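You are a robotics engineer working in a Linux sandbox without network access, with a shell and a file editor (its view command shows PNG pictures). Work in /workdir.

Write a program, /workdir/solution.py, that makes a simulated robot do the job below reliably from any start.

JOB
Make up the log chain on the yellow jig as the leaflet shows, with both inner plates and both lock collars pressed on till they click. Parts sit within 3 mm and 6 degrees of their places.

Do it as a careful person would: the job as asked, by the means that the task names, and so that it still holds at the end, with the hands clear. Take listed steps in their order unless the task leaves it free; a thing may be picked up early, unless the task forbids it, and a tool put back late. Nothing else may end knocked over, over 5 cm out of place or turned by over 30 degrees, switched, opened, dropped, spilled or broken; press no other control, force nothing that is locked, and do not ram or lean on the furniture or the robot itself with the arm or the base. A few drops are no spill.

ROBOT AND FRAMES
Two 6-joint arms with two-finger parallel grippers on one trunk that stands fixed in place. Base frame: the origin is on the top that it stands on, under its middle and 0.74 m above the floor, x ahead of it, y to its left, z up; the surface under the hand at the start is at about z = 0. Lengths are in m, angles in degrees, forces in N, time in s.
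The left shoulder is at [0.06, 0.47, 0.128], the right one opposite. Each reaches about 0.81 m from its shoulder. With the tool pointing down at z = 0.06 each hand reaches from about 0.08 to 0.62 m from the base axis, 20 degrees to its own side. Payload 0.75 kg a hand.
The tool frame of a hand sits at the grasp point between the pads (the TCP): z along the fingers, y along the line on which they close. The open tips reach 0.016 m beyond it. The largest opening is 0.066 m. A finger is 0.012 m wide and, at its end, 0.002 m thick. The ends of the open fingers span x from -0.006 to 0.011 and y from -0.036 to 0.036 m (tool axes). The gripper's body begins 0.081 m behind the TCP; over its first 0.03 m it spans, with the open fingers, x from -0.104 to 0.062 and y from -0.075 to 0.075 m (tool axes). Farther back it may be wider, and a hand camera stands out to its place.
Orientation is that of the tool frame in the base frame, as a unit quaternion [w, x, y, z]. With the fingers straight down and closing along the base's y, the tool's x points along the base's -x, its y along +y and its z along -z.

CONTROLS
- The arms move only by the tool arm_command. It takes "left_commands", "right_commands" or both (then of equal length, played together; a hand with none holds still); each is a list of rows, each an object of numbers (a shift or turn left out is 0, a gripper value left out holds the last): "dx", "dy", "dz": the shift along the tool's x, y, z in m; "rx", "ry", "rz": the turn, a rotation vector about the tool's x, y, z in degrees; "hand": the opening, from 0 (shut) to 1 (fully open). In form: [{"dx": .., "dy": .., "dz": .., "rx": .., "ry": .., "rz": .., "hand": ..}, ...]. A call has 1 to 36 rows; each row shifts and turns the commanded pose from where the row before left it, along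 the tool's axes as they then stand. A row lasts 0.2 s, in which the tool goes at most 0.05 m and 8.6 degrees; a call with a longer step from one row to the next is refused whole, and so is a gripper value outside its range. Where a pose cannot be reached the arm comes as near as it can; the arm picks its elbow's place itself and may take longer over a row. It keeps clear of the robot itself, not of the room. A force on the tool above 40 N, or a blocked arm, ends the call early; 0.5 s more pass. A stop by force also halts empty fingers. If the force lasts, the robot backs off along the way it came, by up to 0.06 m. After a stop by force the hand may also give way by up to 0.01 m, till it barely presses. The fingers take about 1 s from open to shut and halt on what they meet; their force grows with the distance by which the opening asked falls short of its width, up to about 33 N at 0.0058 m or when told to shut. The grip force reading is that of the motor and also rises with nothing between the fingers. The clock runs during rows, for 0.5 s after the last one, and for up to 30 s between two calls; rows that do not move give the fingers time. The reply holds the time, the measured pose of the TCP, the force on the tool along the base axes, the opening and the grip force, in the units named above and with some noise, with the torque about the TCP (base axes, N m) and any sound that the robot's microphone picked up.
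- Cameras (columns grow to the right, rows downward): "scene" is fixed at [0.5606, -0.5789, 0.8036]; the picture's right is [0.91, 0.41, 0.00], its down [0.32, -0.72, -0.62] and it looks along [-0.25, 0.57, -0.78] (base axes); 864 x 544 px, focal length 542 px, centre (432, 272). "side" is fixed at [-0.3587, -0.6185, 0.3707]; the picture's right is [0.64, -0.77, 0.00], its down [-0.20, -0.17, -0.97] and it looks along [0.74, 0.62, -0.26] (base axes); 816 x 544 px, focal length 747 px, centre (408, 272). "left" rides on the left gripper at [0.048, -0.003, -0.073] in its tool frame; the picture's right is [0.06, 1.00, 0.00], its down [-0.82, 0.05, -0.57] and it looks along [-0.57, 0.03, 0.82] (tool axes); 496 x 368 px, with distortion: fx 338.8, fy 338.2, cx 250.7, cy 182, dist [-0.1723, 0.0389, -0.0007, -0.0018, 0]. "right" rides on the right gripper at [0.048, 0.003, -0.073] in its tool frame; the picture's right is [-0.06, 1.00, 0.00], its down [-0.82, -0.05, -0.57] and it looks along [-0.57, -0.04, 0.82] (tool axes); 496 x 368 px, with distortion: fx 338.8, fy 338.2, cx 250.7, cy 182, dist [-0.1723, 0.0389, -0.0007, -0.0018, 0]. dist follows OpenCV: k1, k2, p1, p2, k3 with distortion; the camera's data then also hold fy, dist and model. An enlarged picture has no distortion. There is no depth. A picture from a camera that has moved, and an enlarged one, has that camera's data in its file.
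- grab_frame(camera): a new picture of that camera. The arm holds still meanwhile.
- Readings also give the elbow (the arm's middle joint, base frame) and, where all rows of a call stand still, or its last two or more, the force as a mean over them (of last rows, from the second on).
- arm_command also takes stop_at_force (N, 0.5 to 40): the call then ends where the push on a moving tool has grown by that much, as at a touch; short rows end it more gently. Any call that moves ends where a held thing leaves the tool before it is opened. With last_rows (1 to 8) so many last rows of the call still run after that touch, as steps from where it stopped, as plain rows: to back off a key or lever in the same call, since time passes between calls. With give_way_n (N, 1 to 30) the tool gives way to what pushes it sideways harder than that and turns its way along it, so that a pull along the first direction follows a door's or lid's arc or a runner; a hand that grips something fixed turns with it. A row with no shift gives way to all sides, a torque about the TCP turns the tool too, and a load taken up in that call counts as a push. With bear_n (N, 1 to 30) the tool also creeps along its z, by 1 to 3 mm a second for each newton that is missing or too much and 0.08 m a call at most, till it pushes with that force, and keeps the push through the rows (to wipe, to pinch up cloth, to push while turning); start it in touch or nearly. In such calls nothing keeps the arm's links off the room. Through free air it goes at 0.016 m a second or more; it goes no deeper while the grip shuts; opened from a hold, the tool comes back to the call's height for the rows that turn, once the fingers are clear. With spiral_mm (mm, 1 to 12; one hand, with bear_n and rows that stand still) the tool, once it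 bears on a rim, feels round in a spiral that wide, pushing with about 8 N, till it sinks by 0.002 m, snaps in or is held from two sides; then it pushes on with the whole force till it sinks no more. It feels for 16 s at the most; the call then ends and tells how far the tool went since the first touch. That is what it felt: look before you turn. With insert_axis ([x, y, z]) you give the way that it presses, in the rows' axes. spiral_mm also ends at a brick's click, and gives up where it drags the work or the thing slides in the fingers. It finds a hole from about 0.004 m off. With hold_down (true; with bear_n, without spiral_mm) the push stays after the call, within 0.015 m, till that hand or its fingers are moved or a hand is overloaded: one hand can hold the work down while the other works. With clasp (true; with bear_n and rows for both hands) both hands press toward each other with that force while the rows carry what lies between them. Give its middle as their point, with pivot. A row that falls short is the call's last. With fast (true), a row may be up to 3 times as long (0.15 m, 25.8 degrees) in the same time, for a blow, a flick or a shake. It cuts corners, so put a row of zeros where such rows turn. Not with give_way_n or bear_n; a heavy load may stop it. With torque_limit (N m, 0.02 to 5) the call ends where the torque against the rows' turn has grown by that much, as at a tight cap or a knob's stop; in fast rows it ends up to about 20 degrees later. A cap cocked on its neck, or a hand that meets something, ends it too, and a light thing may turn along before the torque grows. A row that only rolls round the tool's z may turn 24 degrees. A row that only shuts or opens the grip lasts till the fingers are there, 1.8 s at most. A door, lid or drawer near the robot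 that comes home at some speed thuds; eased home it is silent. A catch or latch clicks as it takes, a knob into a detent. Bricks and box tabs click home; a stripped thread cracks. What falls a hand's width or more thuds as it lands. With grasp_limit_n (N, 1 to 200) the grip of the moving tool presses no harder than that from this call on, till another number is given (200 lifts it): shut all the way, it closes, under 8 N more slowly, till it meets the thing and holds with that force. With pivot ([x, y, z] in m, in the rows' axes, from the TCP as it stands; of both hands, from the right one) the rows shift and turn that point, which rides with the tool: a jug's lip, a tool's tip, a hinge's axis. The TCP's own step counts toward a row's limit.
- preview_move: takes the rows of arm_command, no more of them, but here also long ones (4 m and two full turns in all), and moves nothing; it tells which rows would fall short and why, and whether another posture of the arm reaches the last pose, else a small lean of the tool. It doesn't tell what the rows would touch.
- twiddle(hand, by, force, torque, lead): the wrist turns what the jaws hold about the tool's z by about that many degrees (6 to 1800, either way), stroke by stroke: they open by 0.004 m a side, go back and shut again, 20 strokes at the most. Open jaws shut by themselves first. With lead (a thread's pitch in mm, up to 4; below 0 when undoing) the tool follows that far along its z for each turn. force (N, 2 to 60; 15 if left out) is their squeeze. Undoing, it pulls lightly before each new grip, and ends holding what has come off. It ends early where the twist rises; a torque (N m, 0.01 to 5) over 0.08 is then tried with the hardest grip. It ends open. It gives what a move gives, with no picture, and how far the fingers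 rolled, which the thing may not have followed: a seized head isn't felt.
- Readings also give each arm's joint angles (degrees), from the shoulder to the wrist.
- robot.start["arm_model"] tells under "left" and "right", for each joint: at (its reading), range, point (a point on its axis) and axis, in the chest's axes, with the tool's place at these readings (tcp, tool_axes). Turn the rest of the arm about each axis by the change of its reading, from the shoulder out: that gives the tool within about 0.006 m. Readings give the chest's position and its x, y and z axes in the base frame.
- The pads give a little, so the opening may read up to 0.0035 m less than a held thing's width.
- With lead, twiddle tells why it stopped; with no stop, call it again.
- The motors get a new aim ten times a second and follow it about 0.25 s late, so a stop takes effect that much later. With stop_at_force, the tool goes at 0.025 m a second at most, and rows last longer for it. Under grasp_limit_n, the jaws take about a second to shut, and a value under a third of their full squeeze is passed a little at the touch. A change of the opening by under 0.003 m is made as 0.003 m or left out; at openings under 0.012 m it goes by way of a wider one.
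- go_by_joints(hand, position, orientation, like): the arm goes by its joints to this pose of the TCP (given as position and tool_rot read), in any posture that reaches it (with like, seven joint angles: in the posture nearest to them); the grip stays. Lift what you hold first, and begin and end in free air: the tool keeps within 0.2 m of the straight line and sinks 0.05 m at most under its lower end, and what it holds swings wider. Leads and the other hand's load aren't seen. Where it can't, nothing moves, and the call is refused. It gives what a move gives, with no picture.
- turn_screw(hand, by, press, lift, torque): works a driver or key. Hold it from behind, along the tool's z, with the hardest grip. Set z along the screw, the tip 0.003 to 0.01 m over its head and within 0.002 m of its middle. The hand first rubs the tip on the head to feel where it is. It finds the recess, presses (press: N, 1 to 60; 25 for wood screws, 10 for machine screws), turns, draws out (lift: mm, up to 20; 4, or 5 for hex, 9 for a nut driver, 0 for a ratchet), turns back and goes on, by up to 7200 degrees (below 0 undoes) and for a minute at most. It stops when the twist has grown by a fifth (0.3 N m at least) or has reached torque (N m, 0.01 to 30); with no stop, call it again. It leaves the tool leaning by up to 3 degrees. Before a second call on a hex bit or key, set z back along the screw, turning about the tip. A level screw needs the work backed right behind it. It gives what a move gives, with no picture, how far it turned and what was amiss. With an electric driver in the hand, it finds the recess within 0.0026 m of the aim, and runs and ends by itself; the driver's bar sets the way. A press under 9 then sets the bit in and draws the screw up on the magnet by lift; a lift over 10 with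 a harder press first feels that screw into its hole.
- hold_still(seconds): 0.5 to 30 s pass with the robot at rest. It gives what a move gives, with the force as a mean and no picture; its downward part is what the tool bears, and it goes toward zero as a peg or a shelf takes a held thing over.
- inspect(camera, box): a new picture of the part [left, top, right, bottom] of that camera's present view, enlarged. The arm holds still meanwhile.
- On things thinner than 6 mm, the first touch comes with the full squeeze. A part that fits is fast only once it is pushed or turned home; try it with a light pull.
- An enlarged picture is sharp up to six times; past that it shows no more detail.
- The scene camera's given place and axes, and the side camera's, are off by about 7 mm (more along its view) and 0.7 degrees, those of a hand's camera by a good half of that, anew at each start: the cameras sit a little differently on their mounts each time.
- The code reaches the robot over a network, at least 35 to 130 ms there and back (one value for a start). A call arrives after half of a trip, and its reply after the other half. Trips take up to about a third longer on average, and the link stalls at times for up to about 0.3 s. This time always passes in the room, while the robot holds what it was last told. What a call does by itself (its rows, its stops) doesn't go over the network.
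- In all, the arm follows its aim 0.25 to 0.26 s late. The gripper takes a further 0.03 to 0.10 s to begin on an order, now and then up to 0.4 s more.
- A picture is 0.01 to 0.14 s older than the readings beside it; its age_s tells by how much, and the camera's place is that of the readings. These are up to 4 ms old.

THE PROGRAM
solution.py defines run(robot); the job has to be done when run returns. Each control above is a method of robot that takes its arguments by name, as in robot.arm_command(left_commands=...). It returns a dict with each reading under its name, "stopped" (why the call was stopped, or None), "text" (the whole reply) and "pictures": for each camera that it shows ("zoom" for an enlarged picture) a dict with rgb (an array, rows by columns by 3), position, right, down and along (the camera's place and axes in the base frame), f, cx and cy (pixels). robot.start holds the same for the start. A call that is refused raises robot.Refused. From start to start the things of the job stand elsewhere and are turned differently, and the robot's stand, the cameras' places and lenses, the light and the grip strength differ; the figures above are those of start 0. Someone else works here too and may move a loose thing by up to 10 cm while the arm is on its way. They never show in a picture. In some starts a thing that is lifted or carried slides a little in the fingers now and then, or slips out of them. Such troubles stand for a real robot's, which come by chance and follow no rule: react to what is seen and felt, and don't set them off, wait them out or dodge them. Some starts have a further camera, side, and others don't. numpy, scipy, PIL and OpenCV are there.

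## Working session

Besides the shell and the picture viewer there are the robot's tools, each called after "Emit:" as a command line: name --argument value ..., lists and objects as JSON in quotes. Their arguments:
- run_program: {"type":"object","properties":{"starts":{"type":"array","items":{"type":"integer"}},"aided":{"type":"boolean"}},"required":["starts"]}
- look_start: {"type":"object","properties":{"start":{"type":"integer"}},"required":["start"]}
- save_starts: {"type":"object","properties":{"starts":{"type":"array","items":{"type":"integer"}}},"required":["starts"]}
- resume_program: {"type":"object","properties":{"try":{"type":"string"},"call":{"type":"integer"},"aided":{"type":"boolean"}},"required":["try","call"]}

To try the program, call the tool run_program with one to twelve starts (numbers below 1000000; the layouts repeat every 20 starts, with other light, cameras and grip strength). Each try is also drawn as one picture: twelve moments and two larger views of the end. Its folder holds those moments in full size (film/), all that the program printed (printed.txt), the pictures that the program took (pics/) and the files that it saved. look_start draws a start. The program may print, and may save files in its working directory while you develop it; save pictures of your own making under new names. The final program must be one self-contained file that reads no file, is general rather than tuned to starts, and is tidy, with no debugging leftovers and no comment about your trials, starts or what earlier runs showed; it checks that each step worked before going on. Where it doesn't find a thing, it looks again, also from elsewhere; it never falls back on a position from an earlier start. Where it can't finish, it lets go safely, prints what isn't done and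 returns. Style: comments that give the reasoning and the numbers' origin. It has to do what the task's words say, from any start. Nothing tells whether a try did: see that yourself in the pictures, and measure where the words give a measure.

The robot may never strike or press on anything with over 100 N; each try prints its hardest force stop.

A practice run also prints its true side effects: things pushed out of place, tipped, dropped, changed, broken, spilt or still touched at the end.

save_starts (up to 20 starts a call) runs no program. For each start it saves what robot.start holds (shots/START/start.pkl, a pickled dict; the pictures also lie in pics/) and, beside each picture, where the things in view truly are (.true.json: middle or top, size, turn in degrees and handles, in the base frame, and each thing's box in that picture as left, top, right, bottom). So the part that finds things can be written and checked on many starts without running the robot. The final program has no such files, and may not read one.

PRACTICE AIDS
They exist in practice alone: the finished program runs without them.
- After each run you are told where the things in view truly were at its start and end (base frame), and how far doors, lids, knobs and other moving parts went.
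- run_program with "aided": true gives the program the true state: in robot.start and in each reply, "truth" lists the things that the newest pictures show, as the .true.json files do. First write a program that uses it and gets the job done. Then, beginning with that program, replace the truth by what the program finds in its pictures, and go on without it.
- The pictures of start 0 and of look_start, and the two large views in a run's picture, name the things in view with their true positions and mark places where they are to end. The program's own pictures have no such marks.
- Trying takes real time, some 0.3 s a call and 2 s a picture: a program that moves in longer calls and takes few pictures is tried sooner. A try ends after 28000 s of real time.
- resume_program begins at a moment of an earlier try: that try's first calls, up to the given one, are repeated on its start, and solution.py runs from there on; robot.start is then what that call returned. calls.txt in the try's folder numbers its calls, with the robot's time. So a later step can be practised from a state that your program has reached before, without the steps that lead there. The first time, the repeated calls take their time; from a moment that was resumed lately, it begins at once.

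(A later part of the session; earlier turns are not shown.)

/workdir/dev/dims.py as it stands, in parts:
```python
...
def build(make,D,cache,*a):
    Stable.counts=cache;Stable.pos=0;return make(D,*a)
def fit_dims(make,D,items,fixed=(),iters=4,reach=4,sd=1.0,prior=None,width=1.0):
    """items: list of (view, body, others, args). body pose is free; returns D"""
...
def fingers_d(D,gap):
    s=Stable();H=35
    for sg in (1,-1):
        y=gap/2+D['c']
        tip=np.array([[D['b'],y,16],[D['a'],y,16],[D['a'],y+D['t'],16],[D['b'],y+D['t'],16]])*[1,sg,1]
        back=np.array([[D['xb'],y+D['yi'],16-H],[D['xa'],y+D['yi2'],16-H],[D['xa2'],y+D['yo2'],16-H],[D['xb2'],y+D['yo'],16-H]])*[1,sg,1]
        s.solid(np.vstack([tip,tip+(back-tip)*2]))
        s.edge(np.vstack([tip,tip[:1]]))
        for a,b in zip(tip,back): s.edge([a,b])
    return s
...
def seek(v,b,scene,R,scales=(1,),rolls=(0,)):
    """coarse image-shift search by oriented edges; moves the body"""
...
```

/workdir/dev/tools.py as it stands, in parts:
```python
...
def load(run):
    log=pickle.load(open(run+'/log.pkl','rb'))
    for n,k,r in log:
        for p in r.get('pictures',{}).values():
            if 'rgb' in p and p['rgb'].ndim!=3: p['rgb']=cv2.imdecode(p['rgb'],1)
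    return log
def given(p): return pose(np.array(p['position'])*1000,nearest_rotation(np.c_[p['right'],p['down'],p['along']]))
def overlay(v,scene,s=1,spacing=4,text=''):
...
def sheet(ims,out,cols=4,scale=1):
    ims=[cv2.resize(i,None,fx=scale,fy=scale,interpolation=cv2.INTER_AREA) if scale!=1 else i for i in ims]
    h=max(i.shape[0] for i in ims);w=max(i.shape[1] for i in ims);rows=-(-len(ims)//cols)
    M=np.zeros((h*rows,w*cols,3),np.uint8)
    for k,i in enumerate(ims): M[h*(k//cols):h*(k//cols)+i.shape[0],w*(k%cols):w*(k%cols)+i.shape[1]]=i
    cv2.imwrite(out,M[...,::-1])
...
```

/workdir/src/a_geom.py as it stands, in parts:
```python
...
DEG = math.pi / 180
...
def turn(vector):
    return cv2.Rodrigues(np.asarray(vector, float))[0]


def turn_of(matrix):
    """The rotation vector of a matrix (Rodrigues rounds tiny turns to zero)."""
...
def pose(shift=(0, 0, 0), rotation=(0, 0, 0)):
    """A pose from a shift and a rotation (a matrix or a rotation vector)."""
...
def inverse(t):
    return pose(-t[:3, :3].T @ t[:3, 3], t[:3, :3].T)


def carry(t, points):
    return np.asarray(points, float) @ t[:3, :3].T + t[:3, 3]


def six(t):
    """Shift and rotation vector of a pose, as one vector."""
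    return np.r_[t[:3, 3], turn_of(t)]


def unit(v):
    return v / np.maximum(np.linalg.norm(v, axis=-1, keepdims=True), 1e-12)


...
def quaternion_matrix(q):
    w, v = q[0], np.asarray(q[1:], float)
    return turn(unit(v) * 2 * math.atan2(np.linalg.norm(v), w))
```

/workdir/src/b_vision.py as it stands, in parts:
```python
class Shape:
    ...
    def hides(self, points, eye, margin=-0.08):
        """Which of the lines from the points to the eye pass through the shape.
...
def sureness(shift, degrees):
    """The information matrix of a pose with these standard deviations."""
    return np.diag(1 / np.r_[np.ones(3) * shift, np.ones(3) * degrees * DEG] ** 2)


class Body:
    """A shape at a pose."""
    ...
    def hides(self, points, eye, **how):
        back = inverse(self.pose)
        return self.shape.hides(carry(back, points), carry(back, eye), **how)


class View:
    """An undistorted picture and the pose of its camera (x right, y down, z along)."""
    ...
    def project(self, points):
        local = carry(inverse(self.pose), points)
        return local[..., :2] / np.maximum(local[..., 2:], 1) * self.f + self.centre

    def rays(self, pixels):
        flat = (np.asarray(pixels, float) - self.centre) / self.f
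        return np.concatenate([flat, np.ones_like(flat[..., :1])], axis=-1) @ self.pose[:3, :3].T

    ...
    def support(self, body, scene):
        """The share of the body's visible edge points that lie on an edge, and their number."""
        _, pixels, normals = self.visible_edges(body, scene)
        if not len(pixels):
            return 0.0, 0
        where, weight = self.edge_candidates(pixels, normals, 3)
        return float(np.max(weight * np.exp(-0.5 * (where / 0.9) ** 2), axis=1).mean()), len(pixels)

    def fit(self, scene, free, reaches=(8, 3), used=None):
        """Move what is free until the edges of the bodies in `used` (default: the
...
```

View /workdir/tmp/a.png

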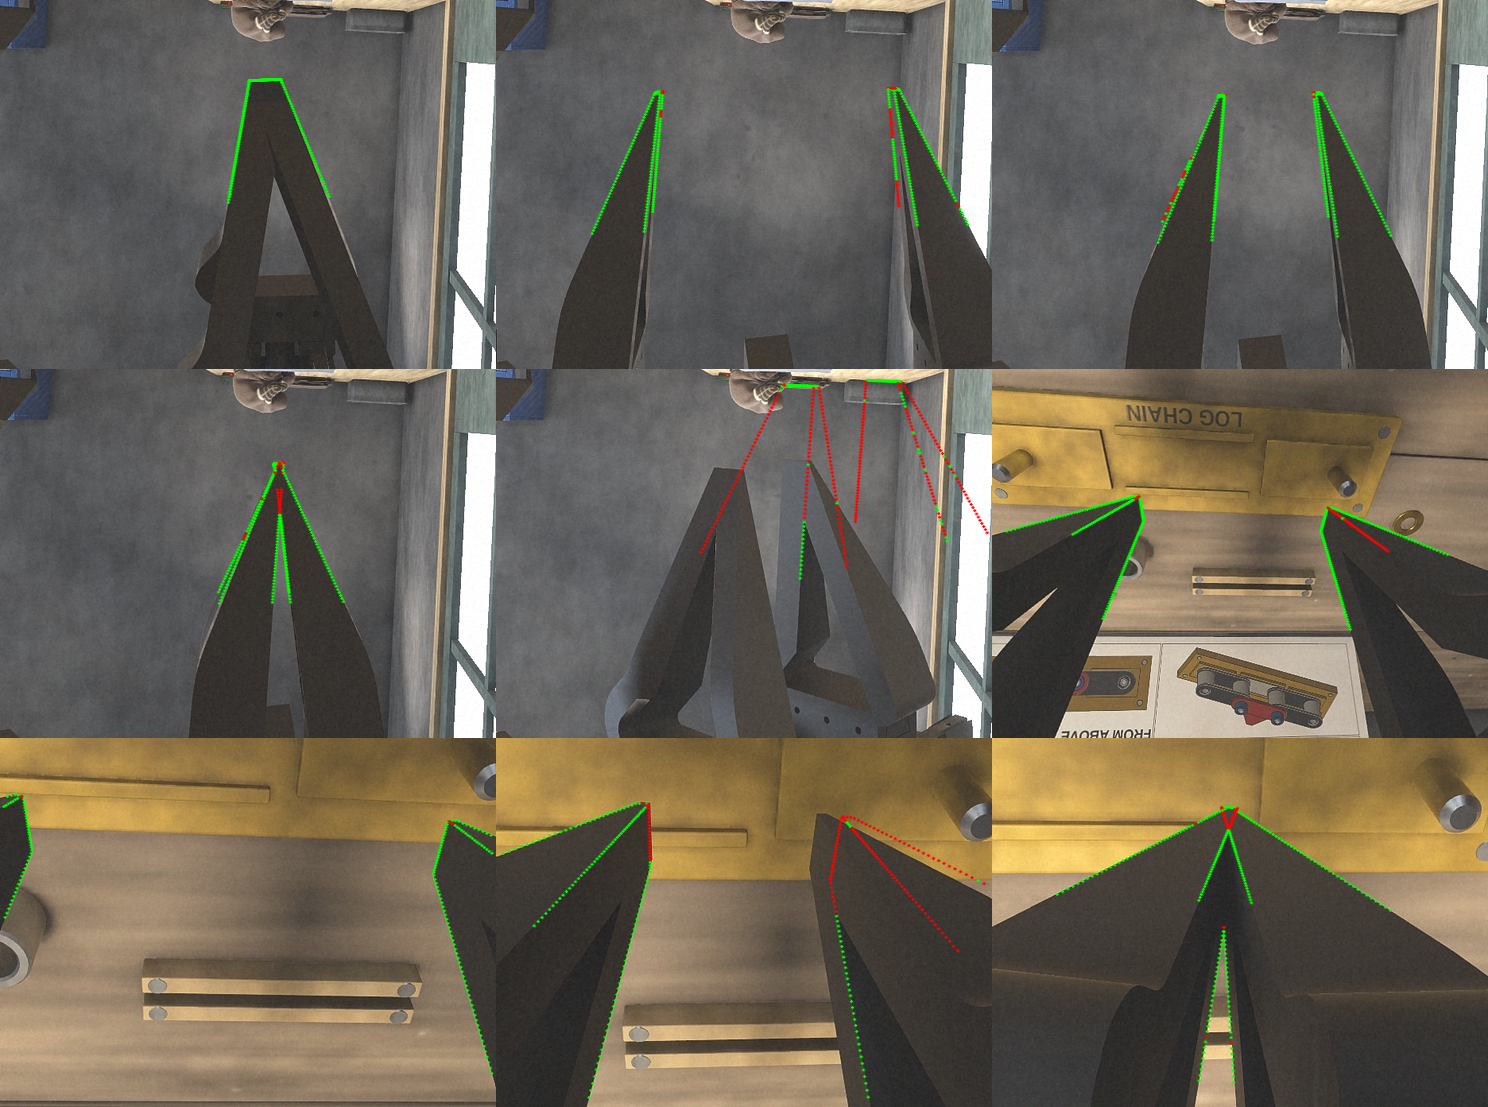

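```bash
cd /workdir; cat > tmp/f.py <<'E'
for f in ('src/a_geom.py','src/b_vision.py','src/c_kin.py','dev/tools.py','dev/dims.py'): exec(open(f).read())
import json
from PIL import Image
def pic(run,n):
    p=json.load(open(f'runs/{run}/pics/{n}.json'));p['rgb']=np.array(Image.open(f'runs/{run}/pics/{n}.png').convert('RGB'));return p
def read(s,h): return pose(np.array(s[h+'_position'])*1000,quaternion_matrix(s[h+'_tool_rot']))
D=dict(a=-5.9,b=3.7,c=-1.2,t=1.4,xb=11.4,xb2=11.3,xa=-17.2,xa2=-18.1,yi=3.9,yi2=3.5,yo=18.2,yo2=16.6)
items=[]
log=pickle.load(open('runs/004_start8/log.pkl','rb'))
ins=[i for i,x in enumerate(log) if x[0]=='inspect'][-5:]
for i,n,gap in zip(ins,('073','078','083','087','092'),(66,66,26.4,0,26.4)):
    p=pic('004_start8',n+'_zoom');v=View(p,given(p));T=read(log[i-2][2],'right');b=Body(build(fingers_d,D,[],gap),T.copy())
    if n=='092': b.pose=off@T;seek(v,b,[b],25,(.97,1,1.03),np.arange(-4,5,2)*DEG)
    else: seek(v,b,[b],100,(.85,.9,.95,1,1.05,1.1),np.arange(-8,9,2)*DEG)
    v.fit([b],{b:sureness(10,5)},(12,6));items.append((v,b,[],(gap,)))
    if n=='083': off=b.pose@inverse(T)
ML=pose([47.9,-3.05,-72.7],np.array([-28.05,-26.5,83.63])*DEG)
for n,gap in (('013',66),('014',66),('017',26.4),('019',0)):
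    p=pic('002_start8',n+'_zoom');v=View(p,ML.copy());b=Body(build(fingers_d,D,[],gap),pose([.9,-2.7,.6],[0,2*DEG,0]))
    v.fit([b],{b:sureness(4,1)},(12,6));items.append((v,b,[],(gap,)))
D=fit_dims(fingers_d,D,items,iters=6,reach=8,sd=3,width=2,prior=sureness(5,1),fixed=('b',))
D=fit_dims(fingers_d,D,items,iters=8,reach=4,sd=3,prior=sureness(5,1),fixed=('b',))
for v,b,_,_ in items[5:]: e=six(b.pose);print(e[:3],e[3:]/DEG)
sheet([overlay(v,[b]) for v,b,_,_ in items],'tmp/a.png',3)
S=build(fingers_d,D,[],66);E={'left':[],'right':[]}
for s in range(20):
    st=pickle.load(open(f'shots/{s}/start.pkl','rb'))
    for h in E:
        p=dict(st['pictures'][h]);K=np.array([[p['f'],0,p['cx']-.5],[0,p['fy'],p['cy']-.5],[0,0,1]]);K2=K.copy();K2[1,1]=p['f']
        p['rgb']=cv2.undistort(p['rgb'],K,p['dist'],None,K2)
        M=inverse(read(st,h))@given(p);v=View(p,M);b=Body(S,np.eye(4));sc=seek(v,b,[b],40,(.9,.93,.96,.98,1,1.02,1.04,1.07,1.1))
        b.pose[:3,:3]=np.eye(3) ; seek(v,b,[b],20);v.fit([b],{b:sureness(4,2)},(8,4,3));e=six(b.pose)
        E[h].append(np.r_[b.pose@[0,0,16,1],e[3:]/DEG,v.support(b,[b])[0],M[:3,3],turn_of(M)/DEG,p['f'],p['cx'],p['cy']])
for h in E: a=np.array(E[h]);print(h,a[:6],np.median(a,0),a.std(0),sep='\n')
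E
time python3 tmp/f.py
```

```text
a=-5.99(0.06) c=-1.12(0.03) t=1.51(0.03) xb=11.07(0.18) xb2=11.50(0.19) xa=-17.39(0.19) xa2=-17.99(0.20) yi=3.87(0.04) yi2=3.44(0.03) yo=17.20(0.08) yo2=16.77(0.06) last step 0.037
a=-5.92(0.06) c=-1.22(0.03) t=1.47(0.04) xb=10.76(0.18) xb2=11.16(0.19) xa=-18.07(0.19) xa2=-18.59(0.21) yi=3.83(0.04) yi2=3.55(0.03) yo=17.05(0.08) yo2=16.79(0.06) last step 0.005
[ 1.27 -2.77  0.45] [0.   0.83 0.25]
[ 1.19 -2.69  0.48] [0.27 1.31 0.4 ]
[ 3.04 -2.88 -3.2 ] [-0.13  0.94  0.04]
[ 1.13 -2.87  1.01] [-0.04  0.93 -0.14]
left
[[  2.37   2.29  18.06   1.    -0.12   0.87   0.02   0.82  47.    -2.87 -72.61 -28.03 -26.34  83.62 338.8  250.7  182.  ]
 [ 11.81   1.04  13.19   1.     0.5   -0.15   1.18   0.43  47.46  -3.21 -72.79 -28.17 -26.36  83.61 338.8  250.7  182.  ]
 [  5.67   1.06  12.51   1.     0.36   0.67   0.13   0.76  47.69  -3.32 -72.52 -28.12 -26.39  83.6  338.8  250.7  182.  ]
 [  6.05   2.82  12.72   1.    -0.46   0.28  -0.15   0.83  47.47  -3.07 -72.79 -28.   -26.56  83.59 338.8  250.7  182.  ]
 [-13.7   -1.15  17.83   1.    -0.17  -1.71  -0.88   0.21  47.41  -2.28 -72.59 -28.14 -26.51  83.71 338.8  250.7  182.  ]
 [  3.2    3.84  18.8    1.    -0.41   0.82  -0.28   0.81  47.56  -2.36 -72.78 -28.1  -26.41  83.68 338.8  250.7  182.  ]]
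[  6.27   0.38  12.96   1.     0.02   0.75   0.14   0.81  47.6   -2.87 -72.7  -28.04 -26.43  83.62 338.8  250.7  182.  ]
[5.23 2.64 3.56 0.   0.32 0.64 0.39 0.16 0.28 0.34 0.14 0.07 0.08 0.06 0.   0.   0.  ]
right
[[  5.01   0.12  15.61   1.    -0.4    1.07  -0.17   0.81  47.96   3.85 -73.49 -26.82 -28.44  90.3  338.8  250.7  182.  ]
 [  8.19  -0.42   7.66   1.    -1.38  -0.7    0.16   0.56  46.86   2.99 -73.61 -26.93 -28.35  90.19 338.8  250.7  182.  ]
 [ 11.11   0.6   13.44   1.    -0.35   0.56  -0.45   0.86  47.41   2.81 -72.78 -26.83 -28.48  90.2  338.8  250.7  182.  ]
 [  3.16   0.69  12.85   1.     0.24   0.99   0.02   0.9   46.8    3.1  -73.32 -26.85 -28.58  90.13 338.8  250.7  182.  ]
 [ -0.34   0.06  18.4    1.    -0.36   0.84   0.02   0.84  48.19   3.5  -73.39 -26.92 -28.59  90.29 338.8  250.7  182.  ]
 [  9.15   2.26   9.41   1.    -0.02   0.6   -0.12   0.87  48.66   3.06 -73.5  -26.96 -28.43  90.14 338.8  250.7  182.  ]]
[  7.12   0.77  13.7    1.    -0.08   0.68  -0.17   0.89  47.9    3.05 -73.31 -26.84 -28.51  90.21 338.8  250.7  182.  ]
[3.06 2.28 3.57 0.   0.7  0.45 0.24 0.12 0.61 0.59 0.2  0.07 0.1  0.08 0.   0.   0.  ]
real	0m10.054s
user	0m9.972s
sys	0m0.295s
```

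```bash
cd /workdir; sed -i "s/y=gap\/2+D\['c'\]/y=(gap if gap else D['g0'])\/2+D['c']/" dev/dims.py; sed -i "s/^D=dict(a=-5.9,b=3.7,c=-1.2,/D=dict(g0=-2,a=-5.9,b=3.7,c=-.3,/; s/a\[:6\],//" tmp/f.py; python3 tmp/f.py
```

```text
g0=-1.95(0.27) a=-6.38(0.08) c=-0.29(0.13) t=1.52(0.04) xb=10.99(0.18) xb2=11.35(0.19) xa=-17.77(0.19) xa2=-18.40(0.21) yi=3.90(0.04) yi2=3.39(0.03) yo=17.48(0.11) yo2=16.86(0.06) last step 0.17
g0=-2.04(0.27) a=-6.31(0.08) c=-0.31(0.13) t=1.56(0.04) xb=10.61(0.18) xb2=10.94(0.19) xa=-18.62(0.20) xa2=-19.16(0.22) yi=3.81(0.04) yi2=3.50(0.04) yo=17.19(0.11) yo2=16.92(0.07) last step 0.021
[ 0.16 -2.74  2.86] [0.05 0.55 0.28]
[ 0.09 -2.63  2.98] [0.38 0.87 0.48]
[-0.13 -2.86  3.61] [-0.13  0.62  0.06]
[-2.32 -2.86  8.41] [-0.03  0.66 -0.15]
left
[  5.58   0.37  14.81   1.    -0.     0.46   0.14   0.82  47.6   -2.87 -72.7  -28.04 -26.43  83.62 338.8  250.7  182.  ]
[3.38 2.73 3.9  0.   0.33 0.32 0.22 0.04 0.28 0.34 0.14 0.07 0.08 0.06 0.   0.   0.  ]
right
[  6.1    0.58  15.48   1.    -0.07   0.42  -0.15   0.9   47.9    3.05 -73.31 -26.84 -28.51  90.21 338.8  250.7  182.  ]
[3.47 2.2  3.72 0.   0.39 0.39 0.24 0.08 0.61 0.59 0.2  0.07 0.1  0.08 0.   0.   0.  ]
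```

```bash
cd /workdir; cat >> dev/dims.py <<'E'
def read(s,h): return pose(np.array(s[h+'_position'])*1000,quaternion_matrix(s[h+'_tool_rot']))
FD=dict(g0=-2,a=-1.0,b=9.1,c=0,t=1.57,xb=15.7,xb2=16,xa=-13.8,xa2=-14.3,yi=3.8,yi2=3.5,yo=17.3,yo2=17)
def undist(p):
    p=dict(p);K=np.array([[p['f'],0,p['cx']-.5],[0,p['fy'],p['cy']-.5],[0,0,1]]);K2=K.copy();K2[1,1]=p['f']
    p['rgb']=cv2.undistort(p['rgb'],K,p['dist'],None,K2);return p
def mount(st,h):
    p=undist(st['pictures'][h]);M=inverse(read(st,h))@given(p);v=View(p,M);b=Body(build(fingers_d,FD,[],66),np.eye(4))
    seek(v,b,[b],40,(.9,.93,.96,.98,1,1.02,1.04,1.07,1.1));b.pose[:3,:3]=np.eye(3);seek(v,b,[b],20);v.fit([b],{b:sureness(4,1)},(8,4,3))
    return M,inverse(b.pose)@M
JD=dict(h=12,L=135,W=36,p0=50.5,p1=121,pw=19,ph=4,rl=42,r0=17,r1=22,rh=3,px=99,pr=5.5,pt=28,pb=2,sx=126,sy=27,sr=3.8,sh=.5)
def yellow(rgb):
    f=cv2.GaussianBlur(rgb,(0,0),1.5).astype(np.float32)+8
    return np.clip(((f[...,0]+f[...,1])/2/f[...,2]-1.6)/.35,-1,1)
def seek_yellow(v,b,R=160):
    Ym=yellow(v.rgb);yy,xx=np.mgrid[0:v.size[1]:4,0:v.size[0]:4];px=np.c_[xx.ravel(),yy.ravel()]
    hid=v.blinds[0].hides(v.pose[:3,3]+v.rays(px)*300,v.pose[:3,3],margin=1).reshape(xx.shape)
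    Y4=Ym[::4,::4]*~hid;Y4[v.rgb[::4,::4].max(2)<70]=0;r=R//4;Y4=np.pad(Y4,r*2).astype(np.float32);best=(-1e9,);C=v.pose.copy()
    for sc in (.92,.96,1,1.04,1.08):
      for ro in np.arange(-8,9,2)*DEG:
        c=b.pose[:3,3];d=c-C[:3,3];Q=turn(unit(d)*ro);v.pose=pose(c-d*sc,Q@C[:3,:3])
        poly=cv2.convexHull((v.project(carry(b.pose,b.shape.corners[:8]))/4+r).astype(np.float32))
        Tm=np.zeros((Y4.shape[0]-2*r,Y4.shape[1]-2*r),np.float32);cv2.fillConvexPoly(Tm,(poly*16).astype(np.int32),1,8,4)
        acc=cv2.matchTemplate(Y4,Tm,cv2.TM_CCORR);y,x=np.unravel_index(acc.argmax(),acc.shape)
        if acc.max()>best[0]:
            c2=v.project(c);r0=unit(v.rays(c2));r1=unit(v.rays(c2+[(x-r)*4,(y-r)*4]));P=v.pose.copy();P[:3,:3]=turn(np.cross(r1,r0))@P[:3,:3];best=(acc.max(),P)
    v.pose=best[1]
E
cat > tmp/j.py <<'E'
for f in ('src/a_geom.py','src/b_vision.py','src/c_kin.py','dev/tools.py','dev/dims.py'): exec(open(f).read())
JS=build(jig_d,JD,[]);FS=build(fingers_d,FD,[],66);out=[];ims=[]
for run,jp in (('005_start8',(355,40)),('005_start1',(355,90)),('005_start7',(255,40))):
    log=load('runs/'+run);st=log[0][2];MM={h:mount(st,h) for h in ('left','right')}
    for i,(n,k,r) in enumerate(log):
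        if n!='inspect': continue
        h=k['camera'];p=r['pictures']['zoom'];M0,M=MM[h];v=View(p,given(p)@inverse(M0)@M)
        fb=Body(FS,v.pose@inverse(M));v.blinds=[fb];C0=v.pose.copy()
        b=Body(JS,pose([*jp,0],Z*-90*DEG));seek_yellow(v,b)
        T=C0@inverse(v.pose)@b.pose;v.pose=C0;b.pose=T
        v.fit([b],{b:sureness(20,5)},(16,10,6,3));su=v.support(b,[b])
        out.append(dict(run=run,h=h,i=i,C0=C0,T=b.pose.copy(),su=su,M=M,M0=M0,q=log[i-1][2][h+'_joint angles'],qprev=log[i-3][2].get(h+'_joint angles') if i>3 else None))
        ims.append(overlay(v,[b],text=f'{i} {su[0]:.2f}'))
pickle.dump(out,open('tmp/jig0.pkl','wb'))
print(np.array([o['su'][0] for o in out]))
sheet(ims[::11][:20],'tmp/a.png',4)
E
time python3 tmp/j.py
```

```text
[0.75 0.79 0.8  0.84 0.8  0.77 0.74 0.73 0.82 0.83 0.71 0.83 0.75 0.73 0.7  0.81 0.81 0.71 0.77 0.74 0.68 0.8  0.83 0.78 0.78 0.79 0.78 0.78 0.79 0.79 0.79 0.65 0.8  0.74 0.74 0.76 0.81 0.75 0.72
 0.79 0.74 0.65 0.74 0.79 0.75 0.79 0.77 0.8  0.83 0.79 0.8  0.77 0.81 0.76 0.85 0.76 0.78 0.75 0.74 0.77 0.73 0.75 0.76 0.8  0.84 0.76 0.75 0.78 0.76 0.77 0.77 0.79 0.71 0.78 0.79 0.78 0.78 0.79
 0.82 0.76 0.72 0.79 0.76 0.78 0.77 0.76 0.76 0.68 0.71 0.7  0.68 0.3  0.85 0.73 0.93 0.13 0.72 0.76 0.68 0.   0.79 0.79 0.   0.97 0.   0.   0.   0.   0.75 0.77 0.8  0.77 0.82 0.78 0.72 0.75 0.73
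 0.78 0.73 0.76 0.74 0.74 0.77 0.77 0.73 0.77 0.73 0.82 0.76 0.76 0.72 0.83 0.77 0.79 0.74 0.8  0.72 0.82 0.76 0.84 0.74 0.76 0.74 0.78 0.72 0.71 0.78 0.67 0.71 0.78 0.72 0.78 0.7  0.79 0.63 0.69
 0.7  0.68 0.68 0.69 0.76 0.74 0.42 0.67 0.75 0.71 0.74 0.68 0.44 0.66 0.63 0.76 0.67 0.71 0.72 0.72 0.66 0.89 0.74 0.74 0.74 0.71 0.76 0.75 0.69 0.81 0.72 0.72 0.67 0.75 0.69 0.74 0.76 0.72 0.7
 0.54 0.81 0.68 0.69 0.69 0.69 0.78 0.74 0.56 0.76 0.61 0.71 0.68 0.69 0.74 0.71 0.77 0.72 0.72 0.77 0.74]
real	0m28.685s
user	0m28.663s
sys	0m0.304s
```

View /workdir/tmp/a.png

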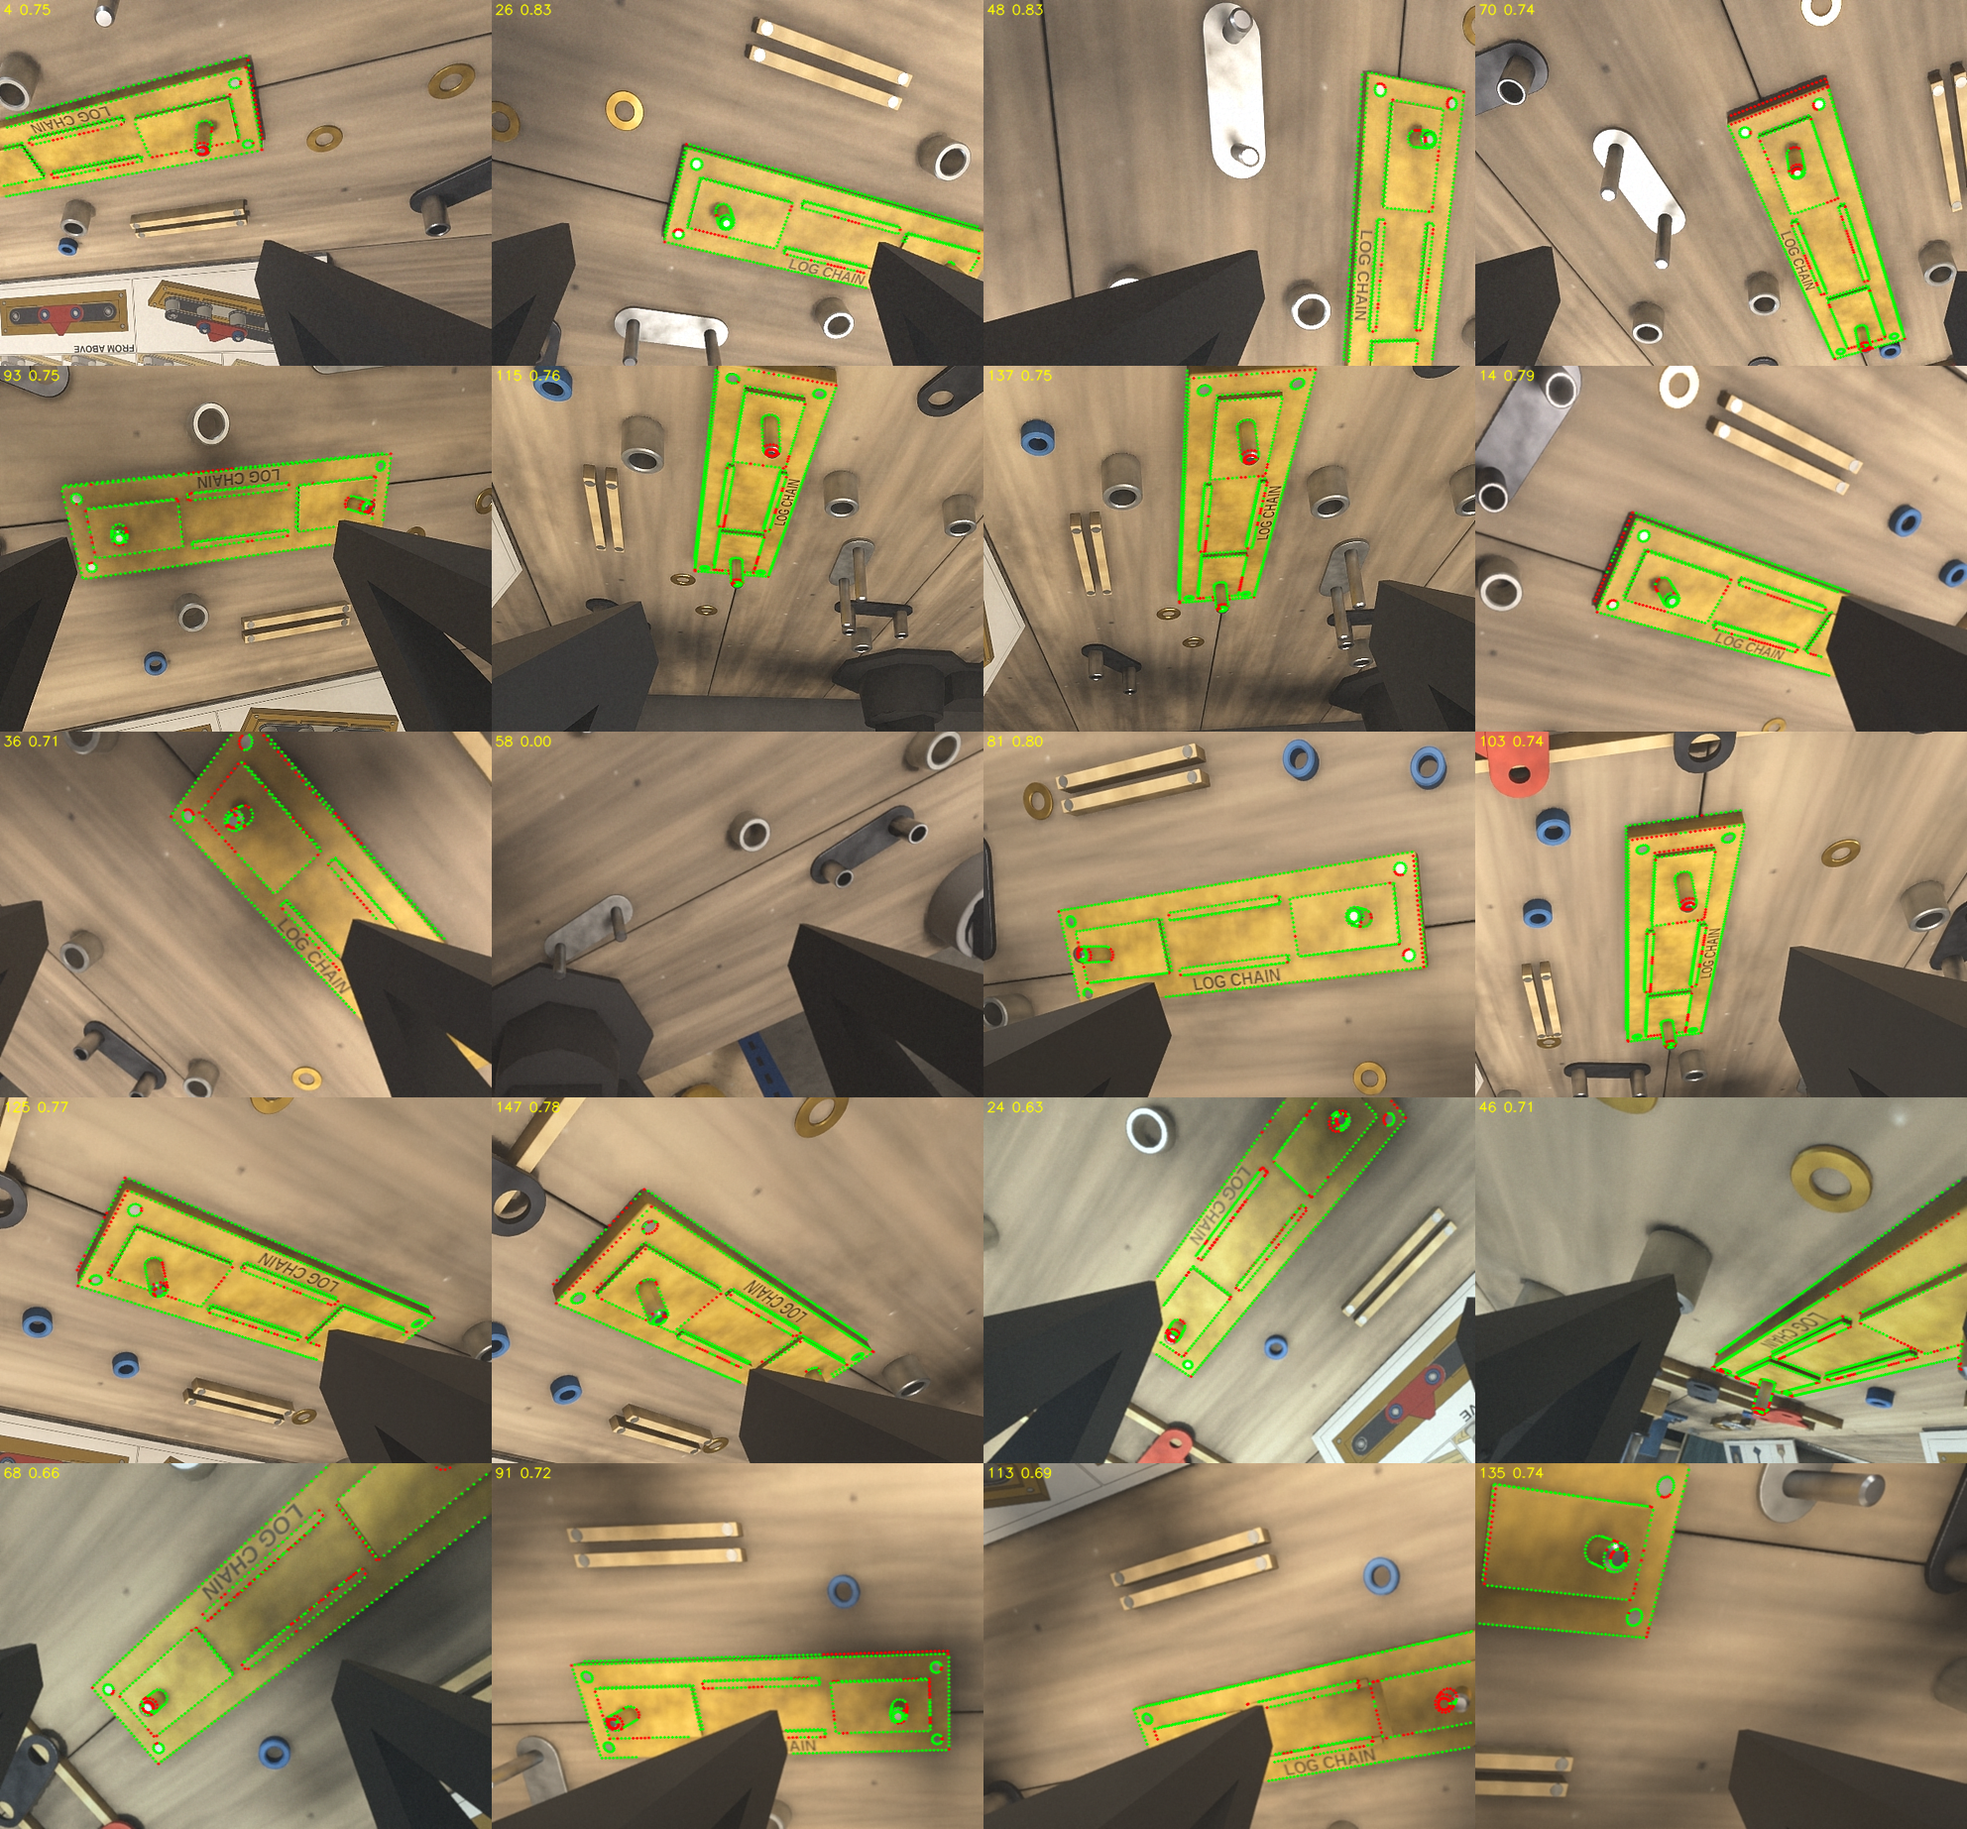

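```bash
cd /workdir; cat > tmp/j2.py <<'E'
for f in ('src/a_geom.py','src/b_vision.py','src/c_kin.py','dev/tools.py','dev/dims.py'): exec(open(f).read())
out=pickle.load(open('tmp/jig0.pkl','rb'));FS=build(fingers_d,FD,[],66);logs={};items=[];D=dict(JD);D['pt']=29.5
for o in out:
    if o['run'] not in logs: logs[o['run']]=load('runs/'+o['run'])
    p=logs[o['run']][o['i']][2]['pictures']['zoom'];v=View(p,o['C0'].copy());v.blinds=[Body(FS,v.pose@inverse(o['M']))]
    b=Body(build(jig_d,D,[]),o['T']);o['vb']=(v,b)
    if o['su'][0]>.7 and o['su'][1]>400: items.append((v,b,[],()))
print(len(items))
D=fit_dims(jig_d,D,items[::3],fixed=('px',),iters=4,reach=5,width=2)
D=fit_dims(jig_d,D,items[::2],fixed=('px',),iters=6,reach=4,width=.9)
S=build(jig_d,D,[])
for o in out:
    v,b=o.pop('vb');b.shape=S;o['info']=v.fit([b],{b:sureness(20,5)},(8,4,3));o['T']=b.pose;o['su']=v.support(b,[b])
print(np.median([o['su'][0] for o in out]))
pickle.dump((D,out),open('tmp/jig1.pkl','wb'))
E
time python3 tmp/j2.py
```

```text
151
h=11.84(0.03) L=134.45(0.03) W=35.59(0.01) p0=50.22(0.02) p1=119.87(0.03) pw=18.71(0.01) ph=3.68(0.02) rl=41.83(0.04) r0=17.02(0.01) r1=21.76(0.01) rh=2.66(0.02) pr=5.12(0.01) pt=29.08(0.03) pb=0.60(0.02) sx=125.03(0.03) sy=26.97(0.02) sr=3.46(0.01) sh=0.90(0.03) last step 0.182
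h=12.07(0.03) L=134.37(0.02) W=35.54(0.01) p0=50.41(0.02) p1=119.55(0.02) pw=18.56(0.01) ph=4.32(0.02) rl=41.64(0.04) r0=17.25(0.01) r1=21.52(0.01) rh=3.74(0.02) pr=5.34(0.01) pt=28.59(0.03) pb=-0.04(0.01) sx=124.94(0.02) sy=26.98(0.02) sr=3.45(0.01) sh=1.07(0.03) last step 0.011
0.8359611329299987
real	1m19.709s
user	1m14.041s
sys	0m5.659s
```

```bash
cd /workdir && ls -la . src dev tmp runs | head -120 && wc -l src/*.py dev/*.py
```

```text
.:
total 48
drwxr-xr-x  9 agent agent 4096 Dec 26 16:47 .
drwxr-xr-x 22 root  root  4096 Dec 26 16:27 ..
drwxr-xr-x  2 agent agent 4096 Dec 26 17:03 dev
drwxr-xr-x  2 agent agent 4096 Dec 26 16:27 pics
drwxr-xr-x  8 agent agent 4096 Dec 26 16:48 runs
drwxr-xr-x 22 agent agent 4096 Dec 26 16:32 shots
-rw-r--r--  1 agent agent 8988 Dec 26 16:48 solution.py
drwxr-xr-x  2 agent agent 4096 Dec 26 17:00 src
drwxr-xr-x  3 agent agent 4096 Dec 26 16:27 start0
drwxr-xr-x  2 agent agent 4096 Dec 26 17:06 tmp

dev:
total 40
drwxr-xr-x 2 agent agent 4096 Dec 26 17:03 .
drwxr-xr-x 9 agent agent 4096 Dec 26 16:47 ..
-rw-r--r-- 1 agent agent 6702 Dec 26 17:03 dims.py
-rw-r--r-- 1 agent agent 1977 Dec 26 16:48 exp2.py
-rw-r--r-- 1 agent agent 4373 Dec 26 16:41 exp_head.py
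-rw-r--r-- 1 agent agent 1594 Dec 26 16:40 kin0.py
-rw-r--r-- 1 agent agent 1326 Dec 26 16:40 plot.py
-rw-r--r-- 1 agent agent 1590 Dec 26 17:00 tools.py

runs:
total 32
drwxr-xr-x 8 agent agent 4096 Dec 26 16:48 .
drwxr-xr-x 9 agent agent 4096 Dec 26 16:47 ..
drwxr-xr-x 4 agent agent 4096 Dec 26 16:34 002_start8
drwxr-xr-x 4 agent agent 4096 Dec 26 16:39 003_start8
drwxr-xr-x 4 agent agent 4096 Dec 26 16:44 004_start8
drwxr-xr-x 4 agent agent 4096 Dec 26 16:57 005_start1
drwxr-xr-x 4 agent agent 4096 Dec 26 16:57 005_start7
drwxr-xr-x 4 agent agent 4096 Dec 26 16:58 005_start8

src:
total 32
drwxr-xr-x 2 agent agent  4096 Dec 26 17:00 .
drwxr-xr-x 9 agent agent  4096 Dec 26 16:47 ..
-rw-r--r-- 1 agent agent  1879 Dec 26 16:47 a_geom.py
-rw-r--r-- 1 agent agent 13045 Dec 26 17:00 b_vision.py
-rw-r--r-- 1 agent agent  3424 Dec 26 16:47 c_kin.py

tmp:
total 24036
drwxr-xr-x 2 agent agent    4096 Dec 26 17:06 .
drwxr-xr-x 9 agent agent    4096 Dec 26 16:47 ..
-rw-r--r-- 1 agent agent 5458593 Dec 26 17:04 a.png
-rw-r--r-- 1 agent agent     815 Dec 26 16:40 an1.py
-rw-r--r-- 1 agent agent 2986931 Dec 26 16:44 b.png
-rw-r--r-- 1 agent agent 2222143 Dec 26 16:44 c.png
-rw-r--r-- 1 agent agent    2451 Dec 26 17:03 f.py
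-rw-r--r-- 1 agent agent    1116 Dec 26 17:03 j.py
-rw-r--r-- 1 agent agent     942 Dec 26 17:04 j2.py
-rw-r--r-- 1 agent agent   99234 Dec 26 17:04 jig0.pkl
-rw-r--r-- 1 agent agent  169958 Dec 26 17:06 jig1.pkl
-rw-r--r-- 1 agent agent     506 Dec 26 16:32 m.py
-rw-r--r-- 1 agent agent     772 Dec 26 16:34 mont.py
-rw-r--r-- 1 agent agent 2727996 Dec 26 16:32 sc0.png
-rw-r--r-- 1 agent agent 2603817 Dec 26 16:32 sc1.png
-rw-r--r-- 1 agent agent 2734681 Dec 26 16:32 sc2.png
-rw-r--r-- 1 agent agent 2662466 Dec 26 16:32 sc3.png
-rw-r--r-- 1 agent agent 2884389 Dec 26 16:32 sc4.png
-rw-r--r-- 1 agent agent     609 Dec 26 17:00 t.py
   72 src/a_geom.py
  254 src/b_vision.py
   66 src/c_kin.py
  105 dev/dims.py
   47 dev/exp2.py
   96 dev/exp_head.py
   35 dev/kin0.py
   22 dev/plot.py
   28 dev/tools.py
  725 total
```

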